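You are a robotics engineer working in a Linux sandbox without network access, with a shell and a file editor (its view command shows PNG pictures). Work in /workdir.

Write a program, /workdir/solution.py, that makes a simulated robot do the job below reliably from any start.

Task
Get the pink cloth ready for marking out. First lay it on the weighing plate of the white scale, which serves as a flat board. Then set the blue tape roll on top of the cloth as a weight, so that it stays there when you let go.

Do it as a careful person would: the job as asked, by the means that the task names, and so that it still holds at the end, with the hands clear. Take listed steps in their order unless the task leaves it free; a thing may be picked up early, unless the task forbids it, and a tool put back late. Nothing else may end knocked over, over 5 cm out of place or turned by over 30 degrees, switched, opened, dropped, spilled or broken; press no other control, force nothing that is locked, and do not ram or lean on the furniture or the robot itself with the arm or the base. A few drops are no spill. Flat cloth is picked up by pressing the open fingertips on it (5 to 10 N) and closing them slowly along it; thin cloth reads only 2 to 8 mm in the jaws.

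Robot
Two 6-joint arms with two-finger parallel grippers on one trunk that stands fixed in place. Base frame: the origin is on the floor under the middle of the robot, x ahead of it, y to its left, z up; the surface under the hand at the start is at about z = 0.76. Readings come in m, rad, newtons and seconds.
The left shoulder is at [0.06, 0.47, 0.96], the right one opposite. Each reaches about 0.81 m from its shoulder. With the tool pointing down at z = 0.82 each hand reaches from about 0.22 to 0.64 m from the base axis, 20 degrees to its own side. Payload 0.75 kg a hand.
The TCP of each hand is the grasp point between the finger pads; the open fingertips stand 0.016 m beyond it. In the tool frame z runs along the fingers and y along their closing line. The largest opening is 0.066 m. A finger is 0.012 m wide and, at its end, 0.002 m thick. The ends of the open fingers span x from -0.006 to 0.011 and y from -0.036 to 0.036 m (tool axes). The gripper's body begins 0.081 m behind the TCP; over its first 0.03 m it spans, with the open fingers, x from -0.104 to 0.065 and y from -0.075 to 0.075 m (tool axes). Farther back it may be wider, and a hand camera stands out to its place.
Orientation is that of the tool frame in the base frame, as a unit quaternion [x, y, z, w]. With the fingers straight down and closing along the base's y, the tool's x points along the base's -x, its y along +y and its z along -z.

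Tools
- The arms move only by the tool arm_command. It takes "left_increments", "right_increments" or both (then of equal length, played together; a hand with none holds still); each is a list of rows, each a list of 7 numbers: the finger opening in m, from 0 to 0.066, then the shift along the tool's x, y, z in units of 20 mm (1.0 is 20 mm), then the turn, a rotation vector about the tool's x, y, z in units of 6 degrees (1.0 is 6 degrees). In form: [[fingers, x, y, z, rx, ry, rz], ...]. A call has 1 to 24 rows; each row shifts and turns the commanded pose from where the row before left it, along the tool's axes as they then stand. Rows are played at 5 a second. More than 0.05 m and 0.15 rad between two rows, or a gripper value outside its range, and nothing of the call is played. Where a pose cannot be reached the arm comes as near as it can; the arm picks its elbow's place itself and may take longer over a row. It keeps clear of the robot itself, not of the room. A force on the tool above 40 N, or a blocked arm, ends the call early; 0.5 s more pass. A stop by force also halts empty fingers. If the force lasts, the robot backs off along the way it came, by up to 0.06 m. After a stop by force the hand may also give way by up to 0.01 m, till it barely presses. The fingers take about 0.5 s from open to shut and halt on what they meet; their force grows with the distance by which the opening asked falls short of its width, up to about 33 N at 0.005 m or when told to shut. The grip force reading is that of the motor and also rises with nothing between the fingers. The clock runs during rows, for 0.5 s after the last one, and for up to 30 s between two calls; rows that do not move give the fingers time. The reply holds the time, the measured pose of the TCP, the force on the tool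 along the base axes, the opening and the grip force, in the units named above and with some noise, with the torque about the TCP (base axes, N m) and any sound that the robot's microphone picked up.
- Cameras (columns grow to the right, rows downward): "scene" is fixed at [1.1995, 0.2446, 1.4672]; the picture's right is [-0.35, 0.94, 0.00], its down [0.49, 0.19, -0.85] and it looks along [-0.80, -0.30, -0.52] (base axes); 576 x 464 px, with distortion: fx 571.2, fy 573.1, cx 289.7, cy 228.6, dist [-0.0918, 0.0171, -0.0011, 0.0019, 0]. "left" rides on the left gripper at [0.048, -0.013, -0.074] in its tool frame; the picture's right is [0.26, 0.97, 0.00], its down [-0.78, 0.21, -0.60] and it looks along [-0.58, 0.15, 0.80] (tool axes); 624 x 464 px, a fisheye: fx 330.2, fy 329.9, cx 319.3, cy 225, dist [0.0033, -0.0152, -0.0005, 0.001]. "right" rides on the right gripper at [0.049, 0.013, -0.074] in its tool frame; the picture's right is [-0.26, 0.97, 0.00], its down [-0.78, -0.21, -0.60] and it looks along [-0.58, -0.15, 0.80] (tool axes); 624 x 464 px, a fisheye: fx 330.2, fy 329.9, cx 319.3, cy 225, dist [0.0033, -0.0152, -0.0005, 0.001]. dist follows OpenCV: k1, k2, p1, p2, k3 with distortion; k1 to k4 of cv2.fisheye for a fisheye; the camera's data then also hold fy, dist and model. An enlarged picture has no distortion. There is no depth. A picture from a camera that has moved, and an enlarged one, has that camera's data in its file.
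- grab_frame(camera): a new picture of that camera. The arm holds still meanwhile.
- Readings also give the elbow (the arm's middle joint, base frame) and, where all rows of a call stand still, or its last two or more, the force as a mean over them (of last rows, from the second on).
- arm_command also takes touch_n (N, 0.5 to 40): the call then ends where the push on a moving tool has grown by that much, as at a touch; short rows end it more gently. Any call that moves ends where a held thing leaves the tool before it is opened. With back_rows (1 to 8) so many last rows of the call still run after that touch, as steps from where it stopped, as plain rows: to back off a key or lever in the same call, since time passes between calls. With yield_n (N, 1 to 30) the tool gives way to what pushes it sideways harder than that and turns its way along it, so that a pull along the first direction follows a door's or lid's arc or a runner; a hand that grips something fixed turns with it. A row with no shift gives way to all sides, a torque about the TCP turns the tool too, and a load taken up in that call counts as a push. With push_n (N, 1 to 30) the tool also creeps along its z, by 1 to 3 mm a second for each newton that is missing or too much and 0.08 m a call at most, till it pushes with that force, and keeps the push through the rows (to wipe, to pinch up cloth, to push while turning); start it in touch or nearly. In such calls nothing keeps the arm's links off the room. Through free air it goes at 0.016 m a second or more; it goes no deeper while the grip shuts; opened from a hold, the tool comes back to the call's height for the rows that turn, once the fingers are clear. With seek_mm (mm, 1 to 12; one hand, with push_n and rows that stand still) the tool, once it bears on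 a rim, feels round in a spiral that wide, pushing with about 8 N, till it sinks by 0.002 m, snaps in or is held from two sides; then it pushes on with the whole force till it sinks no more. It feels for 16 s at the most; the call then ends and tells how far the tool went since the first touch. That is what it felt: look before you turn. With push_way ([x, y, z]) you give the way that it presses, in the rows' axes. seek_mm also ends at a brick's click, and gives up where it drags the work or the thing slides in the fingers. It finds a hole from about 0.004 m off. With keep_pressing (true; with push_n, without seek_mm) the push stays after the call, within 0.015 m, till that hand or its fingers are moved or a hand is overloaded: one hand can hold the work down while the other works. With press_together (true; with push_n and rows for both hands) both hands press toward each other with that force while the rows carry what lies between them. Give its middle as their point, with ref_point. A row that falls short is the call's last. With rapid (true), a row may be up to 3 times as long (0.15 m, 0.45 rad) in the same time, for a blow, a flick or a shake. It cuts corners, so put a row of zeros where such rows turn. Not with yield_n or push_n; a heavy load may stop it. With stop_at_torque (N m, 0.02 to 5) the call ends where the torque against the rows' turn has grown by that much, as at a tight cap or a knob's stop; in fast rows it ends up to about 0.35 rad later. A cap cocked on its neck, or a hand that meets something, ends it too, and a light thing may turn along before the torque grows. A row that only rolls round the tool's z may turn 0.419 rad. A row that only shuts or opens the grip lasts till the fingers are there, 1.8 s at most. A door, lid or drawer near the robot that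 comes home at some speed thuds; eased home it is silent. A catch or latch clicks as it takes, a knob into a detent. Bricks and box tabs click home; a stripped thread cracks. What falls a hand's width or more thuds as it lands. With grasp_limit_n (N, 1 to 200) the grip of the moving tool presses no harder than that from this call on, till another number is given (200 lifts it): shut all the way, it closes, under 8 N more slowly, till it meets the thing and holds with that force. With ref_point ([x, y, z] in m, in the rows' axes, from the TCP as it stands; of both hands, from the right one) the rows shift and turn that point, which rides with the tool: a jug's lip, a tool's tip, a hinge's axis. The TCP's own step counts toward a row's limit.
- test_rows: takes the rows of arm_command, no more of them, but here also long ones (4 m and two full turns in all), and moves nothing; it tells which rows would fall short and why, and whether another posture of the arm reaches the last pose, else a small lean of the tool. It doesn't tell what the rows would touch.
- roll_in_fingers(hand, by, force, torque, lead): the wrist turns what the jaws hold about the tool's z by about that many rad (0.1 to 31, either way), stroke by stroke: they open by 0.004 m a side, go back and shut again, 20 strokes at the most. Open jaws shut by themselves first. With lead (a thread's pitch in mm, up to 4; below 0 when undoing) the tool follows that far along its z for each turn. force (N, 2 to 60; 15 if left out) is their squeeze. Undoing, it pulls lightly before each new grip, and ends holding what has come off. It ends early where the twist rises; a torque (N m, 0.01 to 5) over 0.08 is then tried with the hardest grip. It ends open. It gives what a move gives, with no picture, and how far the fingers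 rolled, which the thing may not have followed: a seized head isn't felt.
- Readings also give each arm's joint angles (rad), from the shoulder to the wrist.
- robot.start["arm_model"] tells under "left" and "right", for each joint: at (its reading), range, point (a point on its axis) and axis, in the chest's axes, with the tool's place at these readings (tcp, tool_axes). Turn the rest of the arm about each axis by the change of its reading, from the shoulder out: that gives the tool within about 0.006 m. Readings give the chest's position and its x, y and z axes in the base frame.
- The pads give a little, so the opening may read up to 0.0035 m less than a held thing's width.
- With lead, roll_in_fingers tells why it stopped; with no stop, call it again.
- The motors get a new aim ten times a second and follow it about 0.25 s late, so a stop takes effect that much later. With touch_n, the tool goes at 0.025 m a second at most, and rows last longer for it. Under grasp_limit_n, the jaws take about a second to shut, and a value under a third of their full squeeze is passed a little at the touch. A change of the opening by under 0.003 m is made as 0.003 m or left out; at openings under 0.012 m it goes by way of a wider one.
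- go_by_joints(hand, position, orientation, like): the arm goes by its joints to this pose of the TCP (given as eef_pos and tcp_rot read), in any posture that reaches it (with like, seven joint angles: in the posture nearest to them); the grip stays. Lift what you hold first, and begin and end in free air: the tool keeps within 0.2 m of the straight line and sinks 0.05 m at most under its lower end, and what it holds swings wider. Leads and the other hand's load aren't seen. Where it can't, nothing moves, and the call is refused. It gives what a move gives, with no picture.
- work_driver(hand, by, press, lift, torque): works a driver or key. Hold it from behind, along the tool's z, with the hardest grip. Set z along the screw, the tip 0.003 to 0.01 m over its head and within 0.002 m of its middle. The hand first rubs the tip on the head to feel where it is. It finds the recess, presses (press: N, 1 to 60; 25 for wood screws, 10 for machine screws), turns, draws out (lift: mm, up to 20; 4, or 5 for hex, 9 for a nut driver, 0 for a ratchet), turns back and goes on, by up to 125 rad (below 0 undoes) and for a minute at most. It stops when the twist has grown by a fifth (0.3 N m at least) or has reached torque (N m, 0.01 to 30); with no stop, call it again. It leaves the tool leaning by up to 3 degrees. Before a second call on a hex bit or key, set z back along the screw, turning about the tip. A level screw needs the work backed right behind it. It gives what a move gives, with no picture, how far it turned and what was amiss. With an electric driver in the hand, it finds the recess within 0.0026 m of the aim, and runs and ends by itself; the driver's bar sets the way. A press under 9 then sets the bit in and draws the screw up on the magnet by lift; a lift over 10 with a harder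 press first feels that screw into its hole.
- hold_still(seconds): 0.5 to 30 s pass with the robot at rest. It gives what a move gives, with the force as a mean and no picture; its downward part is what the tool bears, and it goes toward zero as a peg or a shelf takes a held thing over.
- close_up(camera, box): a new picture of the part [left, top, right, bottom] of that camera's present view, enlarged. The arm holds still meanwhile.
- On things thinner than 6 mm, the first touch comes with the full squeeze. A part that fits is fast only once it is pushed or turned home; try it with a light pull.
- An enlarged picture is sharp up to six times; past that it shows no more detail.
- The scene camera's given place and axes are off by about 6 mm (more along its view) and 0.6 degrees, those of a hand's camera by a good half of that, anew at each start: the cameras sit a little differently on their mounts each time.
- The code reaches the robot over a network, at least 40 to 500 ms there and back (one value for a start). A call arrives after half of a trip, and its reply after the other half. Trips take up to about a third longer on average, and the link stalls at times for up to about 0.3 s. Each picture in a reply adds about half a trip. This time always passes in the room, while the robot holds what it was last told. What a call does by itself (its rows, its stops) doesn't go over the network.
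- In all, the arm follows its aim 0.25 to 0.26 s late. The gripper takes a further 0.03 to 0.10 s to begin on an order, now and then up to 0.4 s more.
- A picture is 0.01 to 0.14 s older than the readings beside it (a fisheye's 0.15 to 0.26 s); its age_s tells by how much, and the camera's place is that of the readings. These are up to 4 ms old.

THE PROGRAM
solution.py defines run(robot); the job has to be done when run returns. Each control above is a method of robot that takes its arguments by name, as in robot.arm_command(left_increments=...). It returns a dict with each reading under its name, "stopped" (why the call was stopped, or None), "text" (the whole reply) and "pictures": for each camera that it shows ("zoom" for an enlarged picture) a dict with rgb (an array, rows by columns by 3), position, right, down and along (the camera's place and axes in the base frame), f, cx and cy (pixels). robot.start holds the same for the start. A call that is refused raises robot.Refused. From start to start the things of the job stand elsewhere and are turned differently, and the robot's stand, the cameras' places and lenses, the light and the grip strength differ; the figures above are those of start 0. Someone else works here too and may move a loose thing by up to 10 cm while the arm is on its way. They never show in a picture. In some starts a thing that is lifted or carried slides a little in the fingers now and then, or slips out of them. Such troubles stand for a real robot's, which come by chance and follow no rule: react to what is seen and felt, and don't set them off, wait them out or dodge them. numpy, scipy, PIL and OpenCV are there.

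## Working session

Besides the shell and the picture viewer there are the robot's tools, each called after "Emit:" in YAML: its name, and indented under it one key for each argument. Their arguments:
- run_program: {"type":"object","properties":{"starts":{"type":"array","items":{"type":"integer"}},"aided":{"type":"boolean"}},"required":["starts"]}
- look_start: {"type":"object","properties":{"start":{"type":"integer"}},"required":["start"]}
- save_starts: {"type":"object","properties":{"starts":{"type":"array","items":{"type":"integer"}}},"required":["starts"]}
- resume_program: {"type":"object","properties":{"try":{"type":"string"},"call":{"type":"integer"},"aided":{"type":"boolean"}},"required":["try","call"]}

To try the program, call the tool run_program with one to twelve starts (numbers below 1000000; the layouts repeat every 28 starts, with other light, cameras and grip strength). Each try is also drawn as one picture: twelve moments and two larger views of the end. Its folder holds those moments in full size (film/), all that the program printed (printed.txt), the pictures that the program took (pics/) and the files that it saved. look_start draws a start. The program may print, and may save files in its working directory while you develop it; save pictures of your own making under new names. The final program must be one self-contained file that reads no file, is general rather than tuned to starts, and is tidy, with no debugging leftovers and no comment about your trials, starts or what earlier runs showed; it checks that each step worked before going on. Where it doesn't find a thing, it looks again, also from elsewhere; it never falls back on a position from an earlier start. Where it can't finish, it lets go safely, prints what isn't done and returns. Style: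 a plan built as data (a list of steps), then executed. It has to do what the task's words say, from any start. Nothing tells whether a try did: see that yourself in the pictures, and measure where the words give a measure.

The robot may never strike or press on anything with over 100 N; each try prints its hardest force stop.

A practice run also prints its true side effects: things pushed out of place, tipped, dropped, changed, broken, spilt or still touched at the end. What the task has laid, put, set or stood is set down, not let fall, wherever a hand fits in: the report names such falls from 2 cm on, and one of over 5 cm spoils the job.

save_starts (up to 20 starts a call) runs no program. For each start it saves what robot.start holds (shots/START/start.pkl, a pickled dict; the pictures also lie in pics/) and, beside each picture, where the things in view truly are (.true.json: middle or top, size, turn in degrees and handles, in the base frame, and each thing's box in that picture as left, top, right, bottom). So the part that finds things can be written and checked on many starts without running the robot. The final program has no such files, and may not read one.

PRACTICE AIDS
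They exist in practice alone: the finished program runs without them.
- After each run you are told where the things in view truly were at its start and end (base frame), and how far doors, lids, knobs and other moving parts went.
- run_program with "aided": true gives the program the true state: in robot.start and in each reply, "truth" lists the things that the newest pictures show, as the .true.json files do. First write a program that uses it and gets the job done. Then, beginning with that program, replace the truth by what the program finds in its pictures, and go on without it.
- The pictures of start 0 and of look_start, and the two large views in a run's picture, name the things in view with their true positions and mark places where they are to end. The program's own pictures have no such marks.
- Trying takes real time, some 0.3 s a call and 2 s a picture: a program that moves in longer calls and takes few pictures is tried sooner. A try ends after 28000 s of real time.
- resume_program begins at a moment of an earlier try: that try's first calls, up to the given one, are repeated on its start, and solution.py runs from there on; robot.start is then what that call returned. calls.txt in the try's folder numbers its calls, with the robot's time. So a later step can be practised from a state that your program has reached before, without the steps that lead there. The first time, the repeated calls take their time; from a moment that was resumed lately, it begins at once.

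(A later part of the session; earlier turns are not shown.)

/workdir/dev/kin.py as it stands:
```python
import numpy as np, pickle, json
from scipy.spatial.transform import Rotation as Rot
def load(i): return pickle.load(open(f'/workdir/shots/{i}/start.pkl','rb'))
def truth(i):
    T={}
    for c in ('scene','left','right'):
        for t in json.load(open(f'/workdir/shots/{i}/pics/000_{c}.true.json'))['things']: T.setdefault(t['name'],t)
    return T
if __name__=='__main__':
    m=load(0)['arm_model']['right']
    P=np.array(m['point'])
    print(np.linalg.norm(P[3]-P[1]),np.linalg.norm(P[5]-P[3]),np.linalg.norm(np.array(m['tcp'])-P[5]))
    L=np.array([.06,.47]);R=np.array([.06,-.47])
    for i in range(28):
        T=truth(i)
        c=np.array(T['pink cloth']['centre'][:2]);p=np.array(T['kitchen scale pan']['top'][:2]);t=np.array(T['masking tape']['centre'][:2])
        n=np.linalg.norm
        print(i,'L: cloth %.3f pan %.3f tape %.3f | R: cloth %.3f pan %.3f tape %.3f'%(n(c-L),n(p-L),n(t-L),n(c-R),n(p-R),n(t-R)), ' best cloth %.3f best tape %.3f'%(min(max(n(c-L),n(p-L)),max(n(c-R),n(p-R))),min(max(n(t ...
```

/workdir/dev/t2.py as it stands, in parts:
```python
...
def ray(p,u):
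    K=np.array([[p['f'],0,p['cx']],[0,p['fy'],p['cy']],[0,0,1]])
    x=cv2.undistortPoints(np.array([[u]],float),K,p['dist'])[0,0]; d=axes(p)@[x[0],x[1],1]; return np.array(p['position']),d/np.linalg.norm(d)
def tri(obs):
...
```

```bash
cd /workdir; for s in 2 12; do sed 's/ stop=None//; s/  */ /g; s/ w=.*//' runs/008_start$s/trace.txt | cut -c1-150 | sed -n '/^up/,$p'; done
```

```text
up t=25.9 left p=[ 0.4719 -0.0393 0.8032] err=[ -3.5 4.7 -25.1] F=[3.9, -4.7, -8.3]
draw20 t=27.6 left p=[ 0.4561 -0.0387 0.8068] err=[ 0.7 5.3 -21.5] F=[19.0, -22.1, -6.9]
draw35 t=29.1 left p=[ 0.4454 -0.0346 0.8063] err=[ 5. 9.4 -22. ] F=[19.6, -19.9, -8.3]
 [ 4.5 9.4 -21.6] [18.4, -17.3, -7.3] [0.054 0.003 0.76 ]
 [ 4.3 9.3 -21.2] [15.7, -15.5, -6.9] [0.054 0.003 0.76 ]
 [ 3.9 9.3 -20.4] [14.6, -13.4, -7.5] [0.054 0.003 0.76 ]
draw45 t=38.2 left p=[ 0.4392 -0.0312 0.8061] err=[ 8.8 12.8 -22.2] F=[22.3, -19.7, -8.3]
 [ 8.3 12.7 -21.8] [18.8, -16.8, -9.3] [0.054 0.003 0.76 ]
 [ 8. 12.6 -21.2] [17.5, -15.2, -8.2] [0.054 0.003 0.76 ]
 [ 7.8 12.3 -20.6] [16.0, -12.1, -8.5] [0.054 0.003 0.76 ]
draw55 t=47.4 left p=[ 0.4335 -0.0296 0.8068] err=[ 13.1 14.4 -21.5] F=[23.6, -18.7, -9.0]
 [ 12.6 14.4 -21.1] [21.9, -16.9, -9.6] [0.052 0.003 0.76 ]
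 [ 12.1 14.2 -20.7] [20.2, -15.9, -10.4] [0.052 0.003 0.76 ]
 [ 11.8 13.9 -20. ] [19.1, -12.8, -9.1] [0.052 0.003 0.76 ]
draw65 t=56.4 left p=[ 0.4276 -0.0275 0.8071] err=[ 17.2 16.5 -21.2] F=[26.2, -20.0, -10.0]
 [ -0.4 4.4 -17.4] [13.2, -18.7, -6.2] [ 0.018 -0.012 0.772]
draw75 t=60.2 left p=[ 0.4005 -0.0396 0.8111] err=[ 0.1 4.4 -17.2] F=[12.8, -18.7, -6.8]
 [ -0.5 4.8 -17.3] [11.4, -16.6, -5.9] [ 0.009 -0.009 0.773]
up t=23.6 right p=[ 0.4724 -0.2051 0.8112] err=[ -6.3 -2.6 -19.6] F=[-1.9, -0.7, -10.1]
draw20 t=25.4 right p=[ 0.4598 -0.2074 0.8153] err=[ 1.1 -4.9 -15.5] F=[20.0, 10.0, -8.9]
draw35 t=26.9 right p=[ 0.4481 -0.21 0.8158] err=[ 4.4 -7.5 -15. ] F=[24.6, 10.2, -11.0]
 [ 4.1 -7.5 -14.7] [22.7, 9.5, -11.0] [ 0.053 -0.004 0.76 ]
 [ 3.8 -7.3 -14.2] [21.0, 7.3, -10.8] [ 0.052 -0.004 0.76 ]
 [ 3.7 -7.2 -13.7] [18.3, 6.9, -11.2] [ 0.052 -0.004 0.76 ]
draw45 t=37.0 right p=[ 0.4413 -0.2109 0.8177] err=[ 7.6 -8.4 -13.1] F=[28.5, 10.5, -11.9]
 [ 7.1 -8.5 -12.8] [26.7, 9.6, -12.3] [0.054 0.003 0.76 ]
 [ 7.2 -8.4 -12.1] [24.2, 8.5, -12.8] [0.054 0.003 0.76 ]
 [ 7.1 -8.3 -11.7] [23.3, 7.8, -12.2] [0.054 0.003 0.76 ]
draw55 t=46.9 right p=[ 0.4218 -0.2051 0.8188] err=[ -1.9 -2.6 -12. ] F=[15.1, 9.7, -6.1]
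 [ -2.6 -2.9 -11.7] [11.8, 8.1, -6.0] [ 0.016 -0.007 0.763]
draw65 t=51.1 right p=[ 0.4115 -0.205 0.8199] err=[ -2.2 -2.5 -10.9] F=[14.4, 9.3, -6.1]
 [ -2.7 -2.6 -10.4] [12.1, 8.2, -5.4] [ 0.005 -0.007 0.762]
```

```bash
cd /workdir; cat > dev/p0_head.py <<'E'
"""Lay the pink cloth on the scale's weighing plate, then weigh it down with the tape roll."""
from dataclasses import dataclass
from typing import Callable

import cv2
import numpy as np
from scipy.optimize import least_squares
from scipy.spatial.transform import Rotation

UP = np.array([0.0, 0.0, 1.0])

# The things of the job (m). The scale's own x runs from its display to its far end.
BENCH_Z = 0.76
PLATE_Z = BENCH_Z + 0.018
SCALE_HALF = np.array([0.110, 0.085])
SCALE_CORNER = 0.018
PLATE_MIDDLE = np.array([0.018, 0.0])
BUTTON_MIDDLE = np.array([-0.086, -0.055])
ROLL_RADIUS, ROLL_CORE, ROLL_HOLE, ROLL_HEIGHT = 0.056, 0.0415, 0.038, 0.025
SEARCH_AREA = ((0.12, 0.72), (-0.60, 0.60))
SEARCH_CELL = 0.003

E
cat > dev/p1_vision.py <<'E'

# ---------------------------------------------------------------- pictures

def turned(angle):
    """The matrix of a turn in the plane."""
    return np.array([[np.cos(angle), -np.sin(angle)], [np.sin(angle), np.cos(angle)]])


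def at_height(xy, z):
    xy = np.asarray(xy, float)[..., :2]
    return np.concatenate([xy, np.full(xy.shape[:-1] + (1,), z)], axis=-1)


def spokes(count):
    """Unit vectors spread evenly round a circle."""
    angles = np.linspace(0, 2 * np.pi, count, endpoint=False)
    return np.stack([np.cos(angles), np.sin(angles)], axis=-1)


def disc(radius):
    return cv2.getStructuringElement(cv2.MORPH_ELLIPSE, (2 * radius + 1, 2 * radius + 1))


GRID = np.stack(np.meshgrid(*(np.arange(*span, SEARCH_CELL) for span in SEARCH_AREA),
                            indexing="ij"), axis=-1)


class View:
    """A picture, split into colour layers, and the camera that took it.

    The camera's given pose is a little off. `error` (a shift, and a turn about the TCP or
    about the fixed camera itself) holds the best estimate of that, `doubt` its likely size.
    """

    def __init__(self, picture, tcp=None):
        self.lens = {key: picture[key] for key in ("f", "fy", "cx", "cy", "dist", "model")}
        self.position = np.array(picture["position"], float)
        axes = np.array([picture[key] for key in ("right", "down", "along")], float).T
        self.axes = Rotation.from_matrix(axes).as_matrix()
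        self.pivot = self.position if tcp is None else np.array(tcp, float)
        self.doubt = np.repeat([0.005, 0.008] if tcp is None else [0.005, 0.045], 3)
        self.error = np.zeros(6)

        rgb = cv2.GaussianBlur(picture["rgb"].astype(np.float32), (0, 0), 0.8) + 4
        grey = rgb.mean(axis=2)
        red, blue = np.log(rgb[..., 0] / rgb[..., 1]), np.log(rgb[..., 2] / rgb[..., 1])
        neutral = (abs(red) < 0.17) & (abs(blue) < 0.2) & (rgb.max(axis=2) < 254)
        neutral &= grey >= 0.6 * np.percentile(grey[neutral], 95)
        red, blue = red - np.median(red[neutral]), blue - np.median(blue[neutral])
        grey /= np.percentile(grey[neutral], 75)
        is_pink = (red > 0.1) & (blue > 0.07) & (abs(red - blue - 0.07) < 0.11) & (grey > 0.22)
        is_blue = (blue > 0.2) & (blue - red > 0.38) & (grey > 0.1)
        self.pink = cv2.morphologyEx(is_pink.astype(np.float32), cv2.MORPH_OPEN, disc(1))
        self.blue = cv2.GaussianBlur(is_blue.astype(np.float32), (0, 0), 1.0)
        self.light = np.log(grey)
        # Broad dark patches are the robot or the picture's rim: nothing is known behind them.
        dark = ((grey < 0.36) & ~is_blue & ~is_pink).astype(np.float32)
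        dark = cv2.morphologyEx(dark, cv2.MORPH_OPEN, disc(7 if tcp is None else 11))
        self.seen = 1 - cv2.dilate(dark, disc(3))

    def eye(self):
        """Where the camera is, by the best estimate."""
        turn = Rotation.from_rotvec(self.error[3:])
        return self.pivot + self.error[:3] + turn.apply(self.position - self.pivot)

    def project(self, points, error=None):
        """The pixels of points given in the base frame."""
        error = self.error if error is None else error
        turn = Rotation.from_rotvec(error[3:]).as_matrix()
        local = ((points - self.pivot - error[:3]) @ turn + self.pivot - self.position) @ self.axes
        x, y, z = np.moveaxis(local, -1, 0)
        k = self.lens["dist"]
        angle = np.arctan2(np.hypot(x, y), z)
        if self.lens["model"] == "fisheye":
            bent = angle * np.polyval([k[3], k[2], k[1], k[0], 1], angle ** 2)
            gain = bent / np.maximum(np.hypot(x, y), 1e-9)
            u, v = x * gain, y * gain
            widest = 1.4
        else:
            x, y = x / np.maximum(z, 1e-3), y / np.maximum(z, 1e-3)
            r2 = x * x + y * y
            gain = np.polyval([k[4], k[1], k[0], 1], r2)
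            u = x * gain + 2 * k[2] * x * y + k[3] * (r2 + 2 * x * x)
            v = y * gain + 2 * k[3] * x * y + k[2] * (r2 + 2 * y * y)
            widest = 0.9
        pixels = np.stack([self.lens["f"] * u + self.lens["cx"],
                           self.lens["fy"] * v + self.lens["cy"]], axis=-1)
        return np.where((angle < widest)[..., None], pixels, -1000.0)

    def sample(self, points, *layers):
        """The layers' values at a 2-D array of points; 0 outside the picture."""
        pixels = self.project(points).astype(np.float32)
        return [cv2.remap(layer, pixels, None, cv2.INTER_LINEAR) for layer in layers]


def fit_outline(view, layer, usable, least_step, outline, guess, doubt, ranges):
    """Fit a thing's pose, and the camera's error, to the edges where `layer` falls off.

    outline(pose) gives points on the thing's outline and the ways outward from them. Edges
    are sought within each of `ranges` in turn. Returns the pose and the share of the
    outline that the picture bears out, and updates view.error.
    """
    pose = np.array(guess, float)
    prior = np.concatenate([np.zeros(6), pose])
    spread = np.concatenate([view.doubt, doubt])
    share = 0.0
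    for reach in ranges:
        points, outward = outline(pose)
        offsets = np.linspace(-1.3 * reach, 1.3 * reach, 53)
        lines = points[:, None] + offsets[:, None] * outward[:, None]
        values, valid = view.sample(lines, layer, usable)
        gap = max(1, round(0.0015 / (offsets[1] - offsets[0])))
        steps = np.zeros_like(values)
        steps[:, gap:-gap] = values[:, :-2 * gap] - values[:, 2 * gap:]
        steps[cv2.erode(valid, np.ones((1, 2 * gap + 1))) < 0.9] = 0
        best = np.argmax(steps * (1 - (offsets / offsets[-1]) ** 2 / 2), axis=1)
        found = np.flatnonzero(steps[np.arange(len(best)), best] > least_step)
        if len(found) < 12:
            return pose, 0.0
        edges = view.project(lines[found, best[found]])
        tangent = np.cross(outward[found], UP) * 0.001
        along = view.project(points[found] + tangent) - view.project(points[found] - tangent)
        normals = along[:, ::-1] * [1, -1] / (np.linalg.norm(along, axis=1)[:, None] + 1e-9)

        def misses(state):
            pixels = view.project(outline(state[6:])[0][found], state[:6])
            return np.sum((pixels - edges) * normals, axis=1)

        per_metre = view.lens["f"] / np.linalg.norm(points.mean(axis=0) - view.position)
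        slack = max(1.0, reach * per_metre / 5)

        def residuals(state):
            miss = misses(state) / slack
            return np.concatenate([np.sign(miss) * np.sqrt(np.log1p(miss ** 2)) * 0.7,
                                   (state - prior) / spread])

        state = least_squares(residuals, np.concatenate([view.error, pose]), x_scale=spread,
                              max_nfev=25).x
        view.error, pose = state[:6], state[6:]
        share = np.sum(abs(misses(state)) < 2 * slack) / len(points)
    return pose, share


# ---------------------------------------------------------------- the scale

@dataclass
class Scale:
    middle: np.ndarray
    yaw: float

    def place(self, local):
        return self.middle + local @ turned(self.yaw).T

    def plate(self):
        return self.place(PLATE_MIDDLE)

    def beyond(self, points):
        """How far points lie outside the scale's top; below 0 inside."""
        over = abs((points[..., :2] - self.middle) @ turned(self.yaw)) - SCALE_HALF
        return np.linalg.norm(np.maximum(over, 0), axis=-1) + np.minimum(over.max(axis=-1), 0)


def scale_rim():
    """Points on the rim of the scale's top and their outward normals, in its own frame."""
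    straight = SCALE_HALF - SCALE_CORNER
    points, normals = [], []
    for normal in spokes(4).round():
        along = normal[::-1] * straight
        count = round(abs(along).sum() / 0.004)
        points += [normal * SCALE_HALF + part * along for part in np.linspace(-1, 1, count)]
        normals += [normal] * count
    return np.array(points), np.array(normals)


RIM_POINTS, RIM_NORMALS = scale_rim()


def search_scale(view):
    """The likeliest place of a bright rectangle of the scale's size with its dark button."""
    light, seen, pink, blue = view.sample(at_height(GRID, PLATE_Z),
                                          view.light, view.seen, view.pink, view.blue)
    free = cv2.erode(((seen > 0.9) & (pink + blue < 0.1)).astype(np.float32), disc(1))
    slope = np.stack(np.gradient(cv2.GaussianBlur(light, (0, 0), 0.7)), axis=-1)
    slope *= (free / np.sqrt(np.sum(slope ** 2, axis=-1) + 0.03 ** 2))[..., None]
    hollow = cv2.morphologyEx(cv2.GaussianBlur(light, (0, 0), 1.5), cv2.MORPH_BLACKHAT, disc(5))
    pad = 50
    button = np.pad(cv2.dilate(np.clip(hollow / 0.6, 0, 1) * cv2.erode(free, disc(3)), disc(2)), pad)

    def shifted(layer, offset):
        i, j = np.round(offset / SEARCH_CELL).astype(int) + pad
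        return layer[i:i + GRID.shape[0], j:j + GRID.shape[1]]

    best_score, best = -np.inf, None
    for yaw in np.radians(np.arange(0, 180, 4)):
        turn = turned(yaw)
        rim = np.zeros(GRID.shape[:2], np.float32)
        for normal in spokes(4).round():
            falling = np.clip(-slope @ (turn @ normal).astype(np.float32), 0, 1) ** 2
            falling = np.pad(cv2.GaussianBlur(cv2.dilate(falling, disc(1)), (0, 0), 1.0), pad)
            side = RIM_POINTS[RIM_NORMALS @ normal > 0.5][::2]
            rim += sum(shifted(falling, turn @ point) for point in side) / (4 * len(side))
        for facing in (yaw, yaw - np.pi):
            score = rim + 0.3 * shifted(button, turned(facing) @ BUTTON_MIDDLE)
            cell = np.unravel_index(score.argmax(), score.shape)
            if score[cell] > best_score:
                best_score, best = score[cell], Scale(GRID[cell], facing)
    return best, best_score


def fit_scale(view, guess, doubt, ranges):
    """Fit the scale's rim from a guess. Returns the scale and the share of its rim seen."""
    def outline(pose):
        turn = turned(pose[2]).T
        return at_height(pose[:2] + RIM_POINTS @ turn, PLATE_Z), at_height(RIM_NORMALS @ turn, 0)

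    usable = view.seen * (cv2.dilate(view.pink + view.blue, disc(3)) < 0.1)
    pose, share = fit_outline(view, view.light, usable, 0.035, outline,
                              [*guess.middle, guess.yaw], doubt, ranges)
    return Scale(pose[:2], pose[2]), share


def find_scale(view):
    guess, score = search_scale(view)
    scale, share = fit_scale(view, guess, (0.05, 0.05, 0.3), (0.012, 0.008, 0.005, 0.004))
    return scale, score, share


# ---------------------------------------------------------------- the tape roll

@dataclass
class Roll:
    top: np.ndarray
    tilt: float


def search_roll(view, top_z):
    """The likeliest place of a blue ring of the roll's size."""
    blue, seen = view.sample(at_height(GRID, top_z), view.blue, view.seen)
    steps = np.arange(-20, 21) * SEARCH_CELL
    radius = np.hypot(*np.meshgrid(steps, steps))
    band = ((radius > ROLL_CORE) & (radius < ROLL_RADIUS)).astype(np.float32)
    hole = (radius < ROLL_HOLE).astype(np.float32)
    score = (cv2.filter2D(blue - 0.5 * seen * (1 - blue), -1, band / band.sum())
             - cv2.filter2D(blue, -1, hole / hole.sum()))
    cell = np.unravel_index(score.argmax(), score.shape)
    return at_height(GRID[cell], top_z), score[cell]


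def fit_roll(view, guess, doubt, ranges):
    """Fit the blue ring's outline from a guess at the middle of its top face."""
    ways = at_height(spokes(72), 0)
    facing = ways @ (view.eye() - guess) > ROLL_RADIUS
    rim = ways * ROLL_RADIUS - facing[:, None] * ROLL_HEIGHT * UP
    shape, outward = np.vstack([rim, ways * ROLL_CORE]), np.vstack([ways, -ways])

    def outline(pose):
        turn = Rotation.from_rotvec([*pose[3:], 0]).as_matrix().T
        return pose[:3] + shape @ turn, outward @ turn

    pose, share = fit_outline(view, view.blue, view.seen, 0.25, outline, [*guess, 0, 0],
                              doubt, ranges)
    return Roll(pose[:3], np.hypot(*pose[3:])), share


# ---------------------------------------------------------------- the cloth

@dataclass
class Cloth:
    middle: np.ndarray
    cover: np.ndarray
    whole: bool


def find_cloth(view, z):
    """The largest pink patch, seen on the level z: its middle and the grid points it covers."""
    pink, seen = view.sample(at_height(GRID, z), view.pink, view.seen)
    pink = cv2.morphologyEx((pink > 0.5).astype(np.uint8), cv2.MORPH_CLOSE, disc(2))
    outlines = cv2.findContours(pink, cv2.RETR_EXTERNAL, cv2.CHAIN_APPROX_NONE)[0]
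    if not outlines:
        return None
    patch = cv2.drawContours(np.zeros_like(pink), [max(outlines, key=cv2.contourArea)], 0, 1, -1)
    if patch.sum() * SEARCH_CELL ** 2 < 0.002:
        return None
    border = cv2.dilate(patch, disc(2)) > patch
    return Cloth(GRID[patch > 0].mean(axis=0), GRID[patch > 0], seen[border].mean() > 0.8)

E
cat > dev/ev1.py <<'E'
import sys,time,pickle; sys.path.insert(0,'/workdir/dev')
exec(open('/workdir/dev/p0_head.py').read()+open('/workdir/dev/p1_vision.py').read())
from kin import truth,load
np.set_printoptions(precision=1,suppress=True,linewidth=200,floatmode='fixed',sign='+')
for c in ('scene','left'):
  for i in range(28):
    s=load(i); T=truth(i); t0=time.time()
    v=View(s['pictures'][c],None if c=='scene' else s[c+'_eef_pos'])
    sc,score,share=find_scale(v); t1=time.time()
    e=v.error.copy()
    out=f"{c[0]}{i:2d} scale {(sc.middle-T['kitchen scale']['centre'][:2])*1000} yaw {np.degrees(sc.yaw):+.1f} s {score:.2f} {share:.2f}"
    if c!='scene': out+=f" dz {e[2]*1000:+.0f} rot {np.degrees(e[3:5])}"
    cl=find_cloth(v,0.785)
    if cl: out+=f" | cloth {(cl.middle-T['pink cloth']['centre'][:2])*1000} {int(cl.whole)}"
    v.error=np.zeros(6)
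    g,sc2=search_roll(v,0.785); r,sh=fit_roll(v,g,(.05,.05,.001,.005,.005),(.012,.008,.005,.004))
    if sc2>0.2: out+=f" | roll {(r.top[:2]-T['masking tape']['centre'][:2])*1000} {sc2:.2f} {sh:.2f}"
    print(out)
print(t1-t0)
E
python3 dev/ev1.py
```

```text
s 0 scale [+4.6 -2.3] yaw -0.0 s 1.09 1.00 | cloth [+0.1 +2.6] 1 | roll [-5.3 -4.1] 0.72 1.00
s 1 scale [+12.0  -1.5] yaw +0.1 s 1.04 0.86 | cloth [+8.3 +1.1] 1 | roll [+12.0  -2.4] 0.78 1.00
s 2 scale [+13.8  +0.7] yaw -0.1 s 0.96 0.88 | cloth [+10.6  +4.7] 1 | roll [+9.2 -4.5] 0.70 0.97
s 3 scale [-1.7 -9.7] yaw +0.8 s 1.05 1.00 | cloth [-5.3 -6.9] 1 | roll [ -8.0 -12.2] 0.81 0.98
s 4 scale [-6.8 -7.4] yaw +0.2 s 1.09 1.00 | cloth [-6.9 -7.6] 1 | roll [+0.5 +2.3] 0.80 1.00
s 5 scale [+9.4 +2.8] yaw -180.1 s 0.79 0.88 | cloth [+5.2 +5.0] 1 | roll [+6.5 -0.8] 0.59 0.92
s 6 scale [-2.1 +0.4] yaw -0.1 s 1.26 1.00 | cloth [-6.4 +1.6] 1 | roll [-6.4 -0.3] 0.83 1.00
s 7 scale [+4.1 -3.4] yaw +0.2 s 1.22 1.00 | cloth [-0.3 -0.6] 1 | roll [+2.3 -5.2] 0.83 1.00
s 8 scale [+8.6 +7.5] yaw -0.3 s 1.20 1.00 | cloth [ +4.1 +11.3] 1 | roll [+0.1 +7.4] 0.81 1.00
s 9 scale [ +5.1 -24.6] yaw -0.3 s 1.00 0.84 | cloth [ +1.0 -22.8] 1 | roll [ +0.4 -10.5] 0.82 1.00
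s10 scale [+6.3 +2.5] yaw -0.1 s 1.16 0.93 | cloth [+1.3 +5.3] 1 | roll [+1.5 +3.3] 0.84 1.00
s11 scale [+4.1 +3.8] yaw -0.3 s 1.19 1.00 | cloth [-2.0 +3.6] 1 | roll [+0.3 +4.3] 0.81 1.00
s12 scale [+13.6  +5.5] yaw -0.4 s 0.96 0.82 | cloth [+7.3 +5.8] 1 | roll [+1.6 +6.6] 0.74 1.00
s13 scale [+11.4  -4.3] yaw +0.6 s 1.18 1.00 | cloth [+8.2 -2.6] 1 | roll [+11.6  -5.0] 0.82 1.00
s14 scale [-4.3 +1.1] yaw +0.2 s 1.01 0.93 | cloth [-8.5 +1.0] 1 | roll [+1.1 +1.5] 0.81 0.95
s15 scale [-9.7 +7.4] yaw -0.1 s 1.20 1.00 | cloth [-14.9  +9.0] 1 | roll [-11.3  +6.7] 0.83 0.92
s16 scale [-11.4  -7.0] yaw -0.3 s 0.92 0.79 | cloth [-13.6  -7.0] 1 | roll [-6.9 +0.7] 0.68 0.79
s17 scale [+5.6 -2.5] yaw -0.1 s 1.18 1.00 | cloth [+0.4 +2.3] 1 | roll [-9.2 -5.0] 0.69 1.00
s18 scale [+14.4  +4.1] yaw +0.6 s 1.06 0.86 | cloth [+11.9  +6.8] 1 | roll [+12.7  +4.0] 0.80 1.00
s19 scale [+4.4 -7.7] yaw -0.1 s 0.87 0.89 | cloth [+0.2 -7.5] 1 | roll [+2.3 -4.6] 0.79 0.88
s20 scale [ +6.6 -13.7] yaw +0.2 s 1.02 0.80 | cloth [ +7.5 -11.2] 1 | roll [+7.3 -6.6] 0.80 0.86
s21 scale [+7.6 -3.9] yaw -0.3 s 1.03 0.99 | cloth [+1.9 -3.9] 1 | roll [+1.9 -4.4] 0.83 1.00
s22 scale [+24.9  +6.0] yaw -0.5 s 1.16 0.97 | cloth [+17.9  +7.0] 1 | roll [+16.6  +6.8] 0.77 0.91
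s23 scale [+7.0 -5.2] yaw -0.2 s 1.16 1.00 | cloth [+1.2 -5.0] 1 | roll [+0.9 -1.2] 0.76 0.97
s24 scale [+6.9 +1.3] yaw -0.1 s 1.09 0.94 | cloth [+1.5 +3.2] 1 | roll [+4.8 +2.5] 0.78 1.00
s25 scale [ +1.5 -12.0] yaw +0.0 s 1.20 1.00 | cloth [ -1.9 -12.7] 1 | roll [-0.2 -4.5] 0.83 0.99
s26 scale [-3.9 +0.5] yaw +0.3 s 1.21 1.00 | cloth [-6.9 +4.1] 1 | roll [-7.4 +0.3] 0.78 0.94
s27 scale [+7.3 +4.1] yaw +0.3 s 1.10 0.94 | cloth [+4.1 +6.9] 1 | roll [-1.9 +1.5] 0.81 1.00
l 0 scale [-8.6 +1.9] yaw -0.1 s 1.23 1.00 dz -2 rot [+0.3 -0.5] | roll [-7.8 +4.7] 0.81 1.00
l 1 scale [+6.0 -0.4] yaw -2.7 s 1.06 1.00 dz -1 rot [-1.8 +3.8] | cloth [ +6.9 +38.7] 0 | roll [-2.0 -0.8] 0.76 1.00
l 2 scale [+3.4 -1.2] yaw -4.3 s 1.14 1.00 dz +4 rot [+0.3 +0.1] | cloth [-32.9 -11.7] 0 | roll [-2.7 +2.7] 0.51 0.63
l 3 scale [+10.4 +10.2] yaw -0.7 s 0.88 0.89 dz +7 rot [-1.2 +1.5] | cloth [-10.1  +6.0] 0 | roll [+9.1 +1.2] 0.62 0.90
l 4 scale [+3.4 +4.0] yaw +3.1 s 1.01 0.82 dz +6 rot [+1.5 -0.6] | roll [+18.2  +0.6] 0.81 1.00
l 5 scale [ +32.5 +197.5] yaw +94.0 s 0.58 0.66 dz -1 rot [-2.1 -2.8] | cloth [+12.1  +0.4] 0
l 6 scale [+0.2 +7.3] yaw -2.2 s 1.07 0.90 dz -2 rot [-0.6 -4.7] | cloth [-23.9  +6.0] 0 | roll [-16.1 +14.8] 0.48 0.57
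l 7 scale [+10.9 +10.7] yaw -0.9 s 1.18 1.00 dz +5 rot [+0.1 -1.2] | cloth [+14.5 +53.0] 0 | roll [-0.6 +5.6] 0.81 1.00
l 8 scale [+37.7  -0.3] yaw -179.3 s 0.62 0.57 dz +2 rot [-1.9 -0.8] | cloth [-16.5  -7.5] 0 | roll [+7.8 -3.0] 0.30 0.34
l 9 scale [  +7.7 +191.0] yaw -89.8 s 0.65 0.71 dz -1 rot [-1.3 -0.7] | cloth [ +1.2 -15.5] 0 | roll [+5.8 +1.1] 0.54 0.64
l10 scale [+0.8 +0.5] yaw +1.8 s 1.06 0.93 dz +4 rot [+1.0 -0.6] | cloth [-28.2  -7.9] 0 | roll [+7.1 -1.3] 0.84 1.00
l11 scale [  +0.8 +146.6] yaw +1.4 s 0.60 0.72 dz +1 rot [-5.3 -7.6] | cloth [+32.7 -61.5] 1 | roll [-10.3 -18.7] 0.23 0.22
l12 scale [+4.8 -3.2] yaw +0.3 s 1.10 0.89 dz +1 rot [+0.6 +1.5] | cloth [-31.0 -13.5] 0 | roll [+5.4 -3.2] 0.79 1.00
l13 scale [+2.4 +9.9] yaw -1.2 s 1.09 1.00 dz +8 rot [+0.1 -1.7] | roll [-5.7 +4.5] 0.79 1.00
l14 scale [  -5.5 +192.5] yaw -87.2 s 0.62 0.66 dz -0 rot [-0.6 -1.7] | cloth [+2.5 -5.3] 0 | roll [+11.0 -14.2] 0.27 0.28
l15 scale [ -19.8 +188.8] yaw +88.8 s 0.63 0.68 dz -2 rot [-2.7 -1.6] | cloth [ +2.9 -20.7] 0 | roll [+5.0 -1.5] 0.40 0.47
l16 scale [ +20.7 +231.1] yaw +0.2 s 0.62 0.68 dz -2 rot [-0.5 -4.7] | cloth [-5.4 -5.9] 0
l17 scale [+36.5  -1.0] yaw -183.0 s 0.77 0.56 dz +2 rot [+0.6 -0.0] | cloth [-11.4  -0.8] 1 | roll [-1.1 -3.0] 0.34 0.39
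l18 scale [+22.3 +11.3] yaw -181.2 s 0.72 0.70 dz +1 rot [+2.0 +3.5] | cloth [-51.5 +10.0] 0 | roll [+4.7 +1.7] 0.50 0.58
l19 scale [-6.1 +0.6] yaw -1.4 s 1.11 0.96 dz +1 rot [+1.8 -0.9] | cloth [-38.1 -10.4] 0 | roll [-6.2 +3.0] 0.51 0.63
l20 scale [-3.5 +2.5] yaw -179.2 s 0.61 0.70 dz +2 rot [+0.2 -1.0] | cloth [-15.5  +1.7] 0
l21 scale [+11.0  -1.9] yaw -3.5 s 1.16 0.89 dz -1 rot [-1.9 +0.3] | cloth [ +2.2 +11.2] 0 | roll [-4.9 +1.6] 0.83 1.00
l22 scale [  +5.8 +193.0] yaw +86.8 s 0.59 0.69 dz +1 rot [+0.7 -4.4] | cloth [-14.6 -23.6] 0
l23 scale [+37.9  -3.7] yaw -180.8 s 0.73 0.54 dz +5 rot [-1.3 -1.0] | cloth [-0.4 -8.2] 0 | roll [+8.4 -0.4] 0.41 0.49
l24 scale [  -4.2 +189.6] yaw +88.6 s 0.61 0.66 dz -1 rot [-1.9 -1.0] | cloth [-12.8 -23.9] 0 | roll [-4.3 -5.4] 0.35 0.39
l25 scale [+3.6 -0.4] yaw -4.2 s 1.15 0.89 dz +1 rot [-2.7 +1.9] | cloth [-37.7 -13.6] 0 | roll [-5.1 +4.3] 0.49 0.61
l26 scale [+2.7 +4.9] yaw +1.4 s 1.18 1.00 dz +2 rot [-0.2 -0.2] | roll [+6.1 +5.5] 0.83 0.94
l27 scale [-0.8 -7.8] yaw +0.4 s 1.08 0.86 dz +6 rot [+1.8 +1.1] | roll [+0.5 -9.7] 0.75 1.00
0.7398018836975098
```

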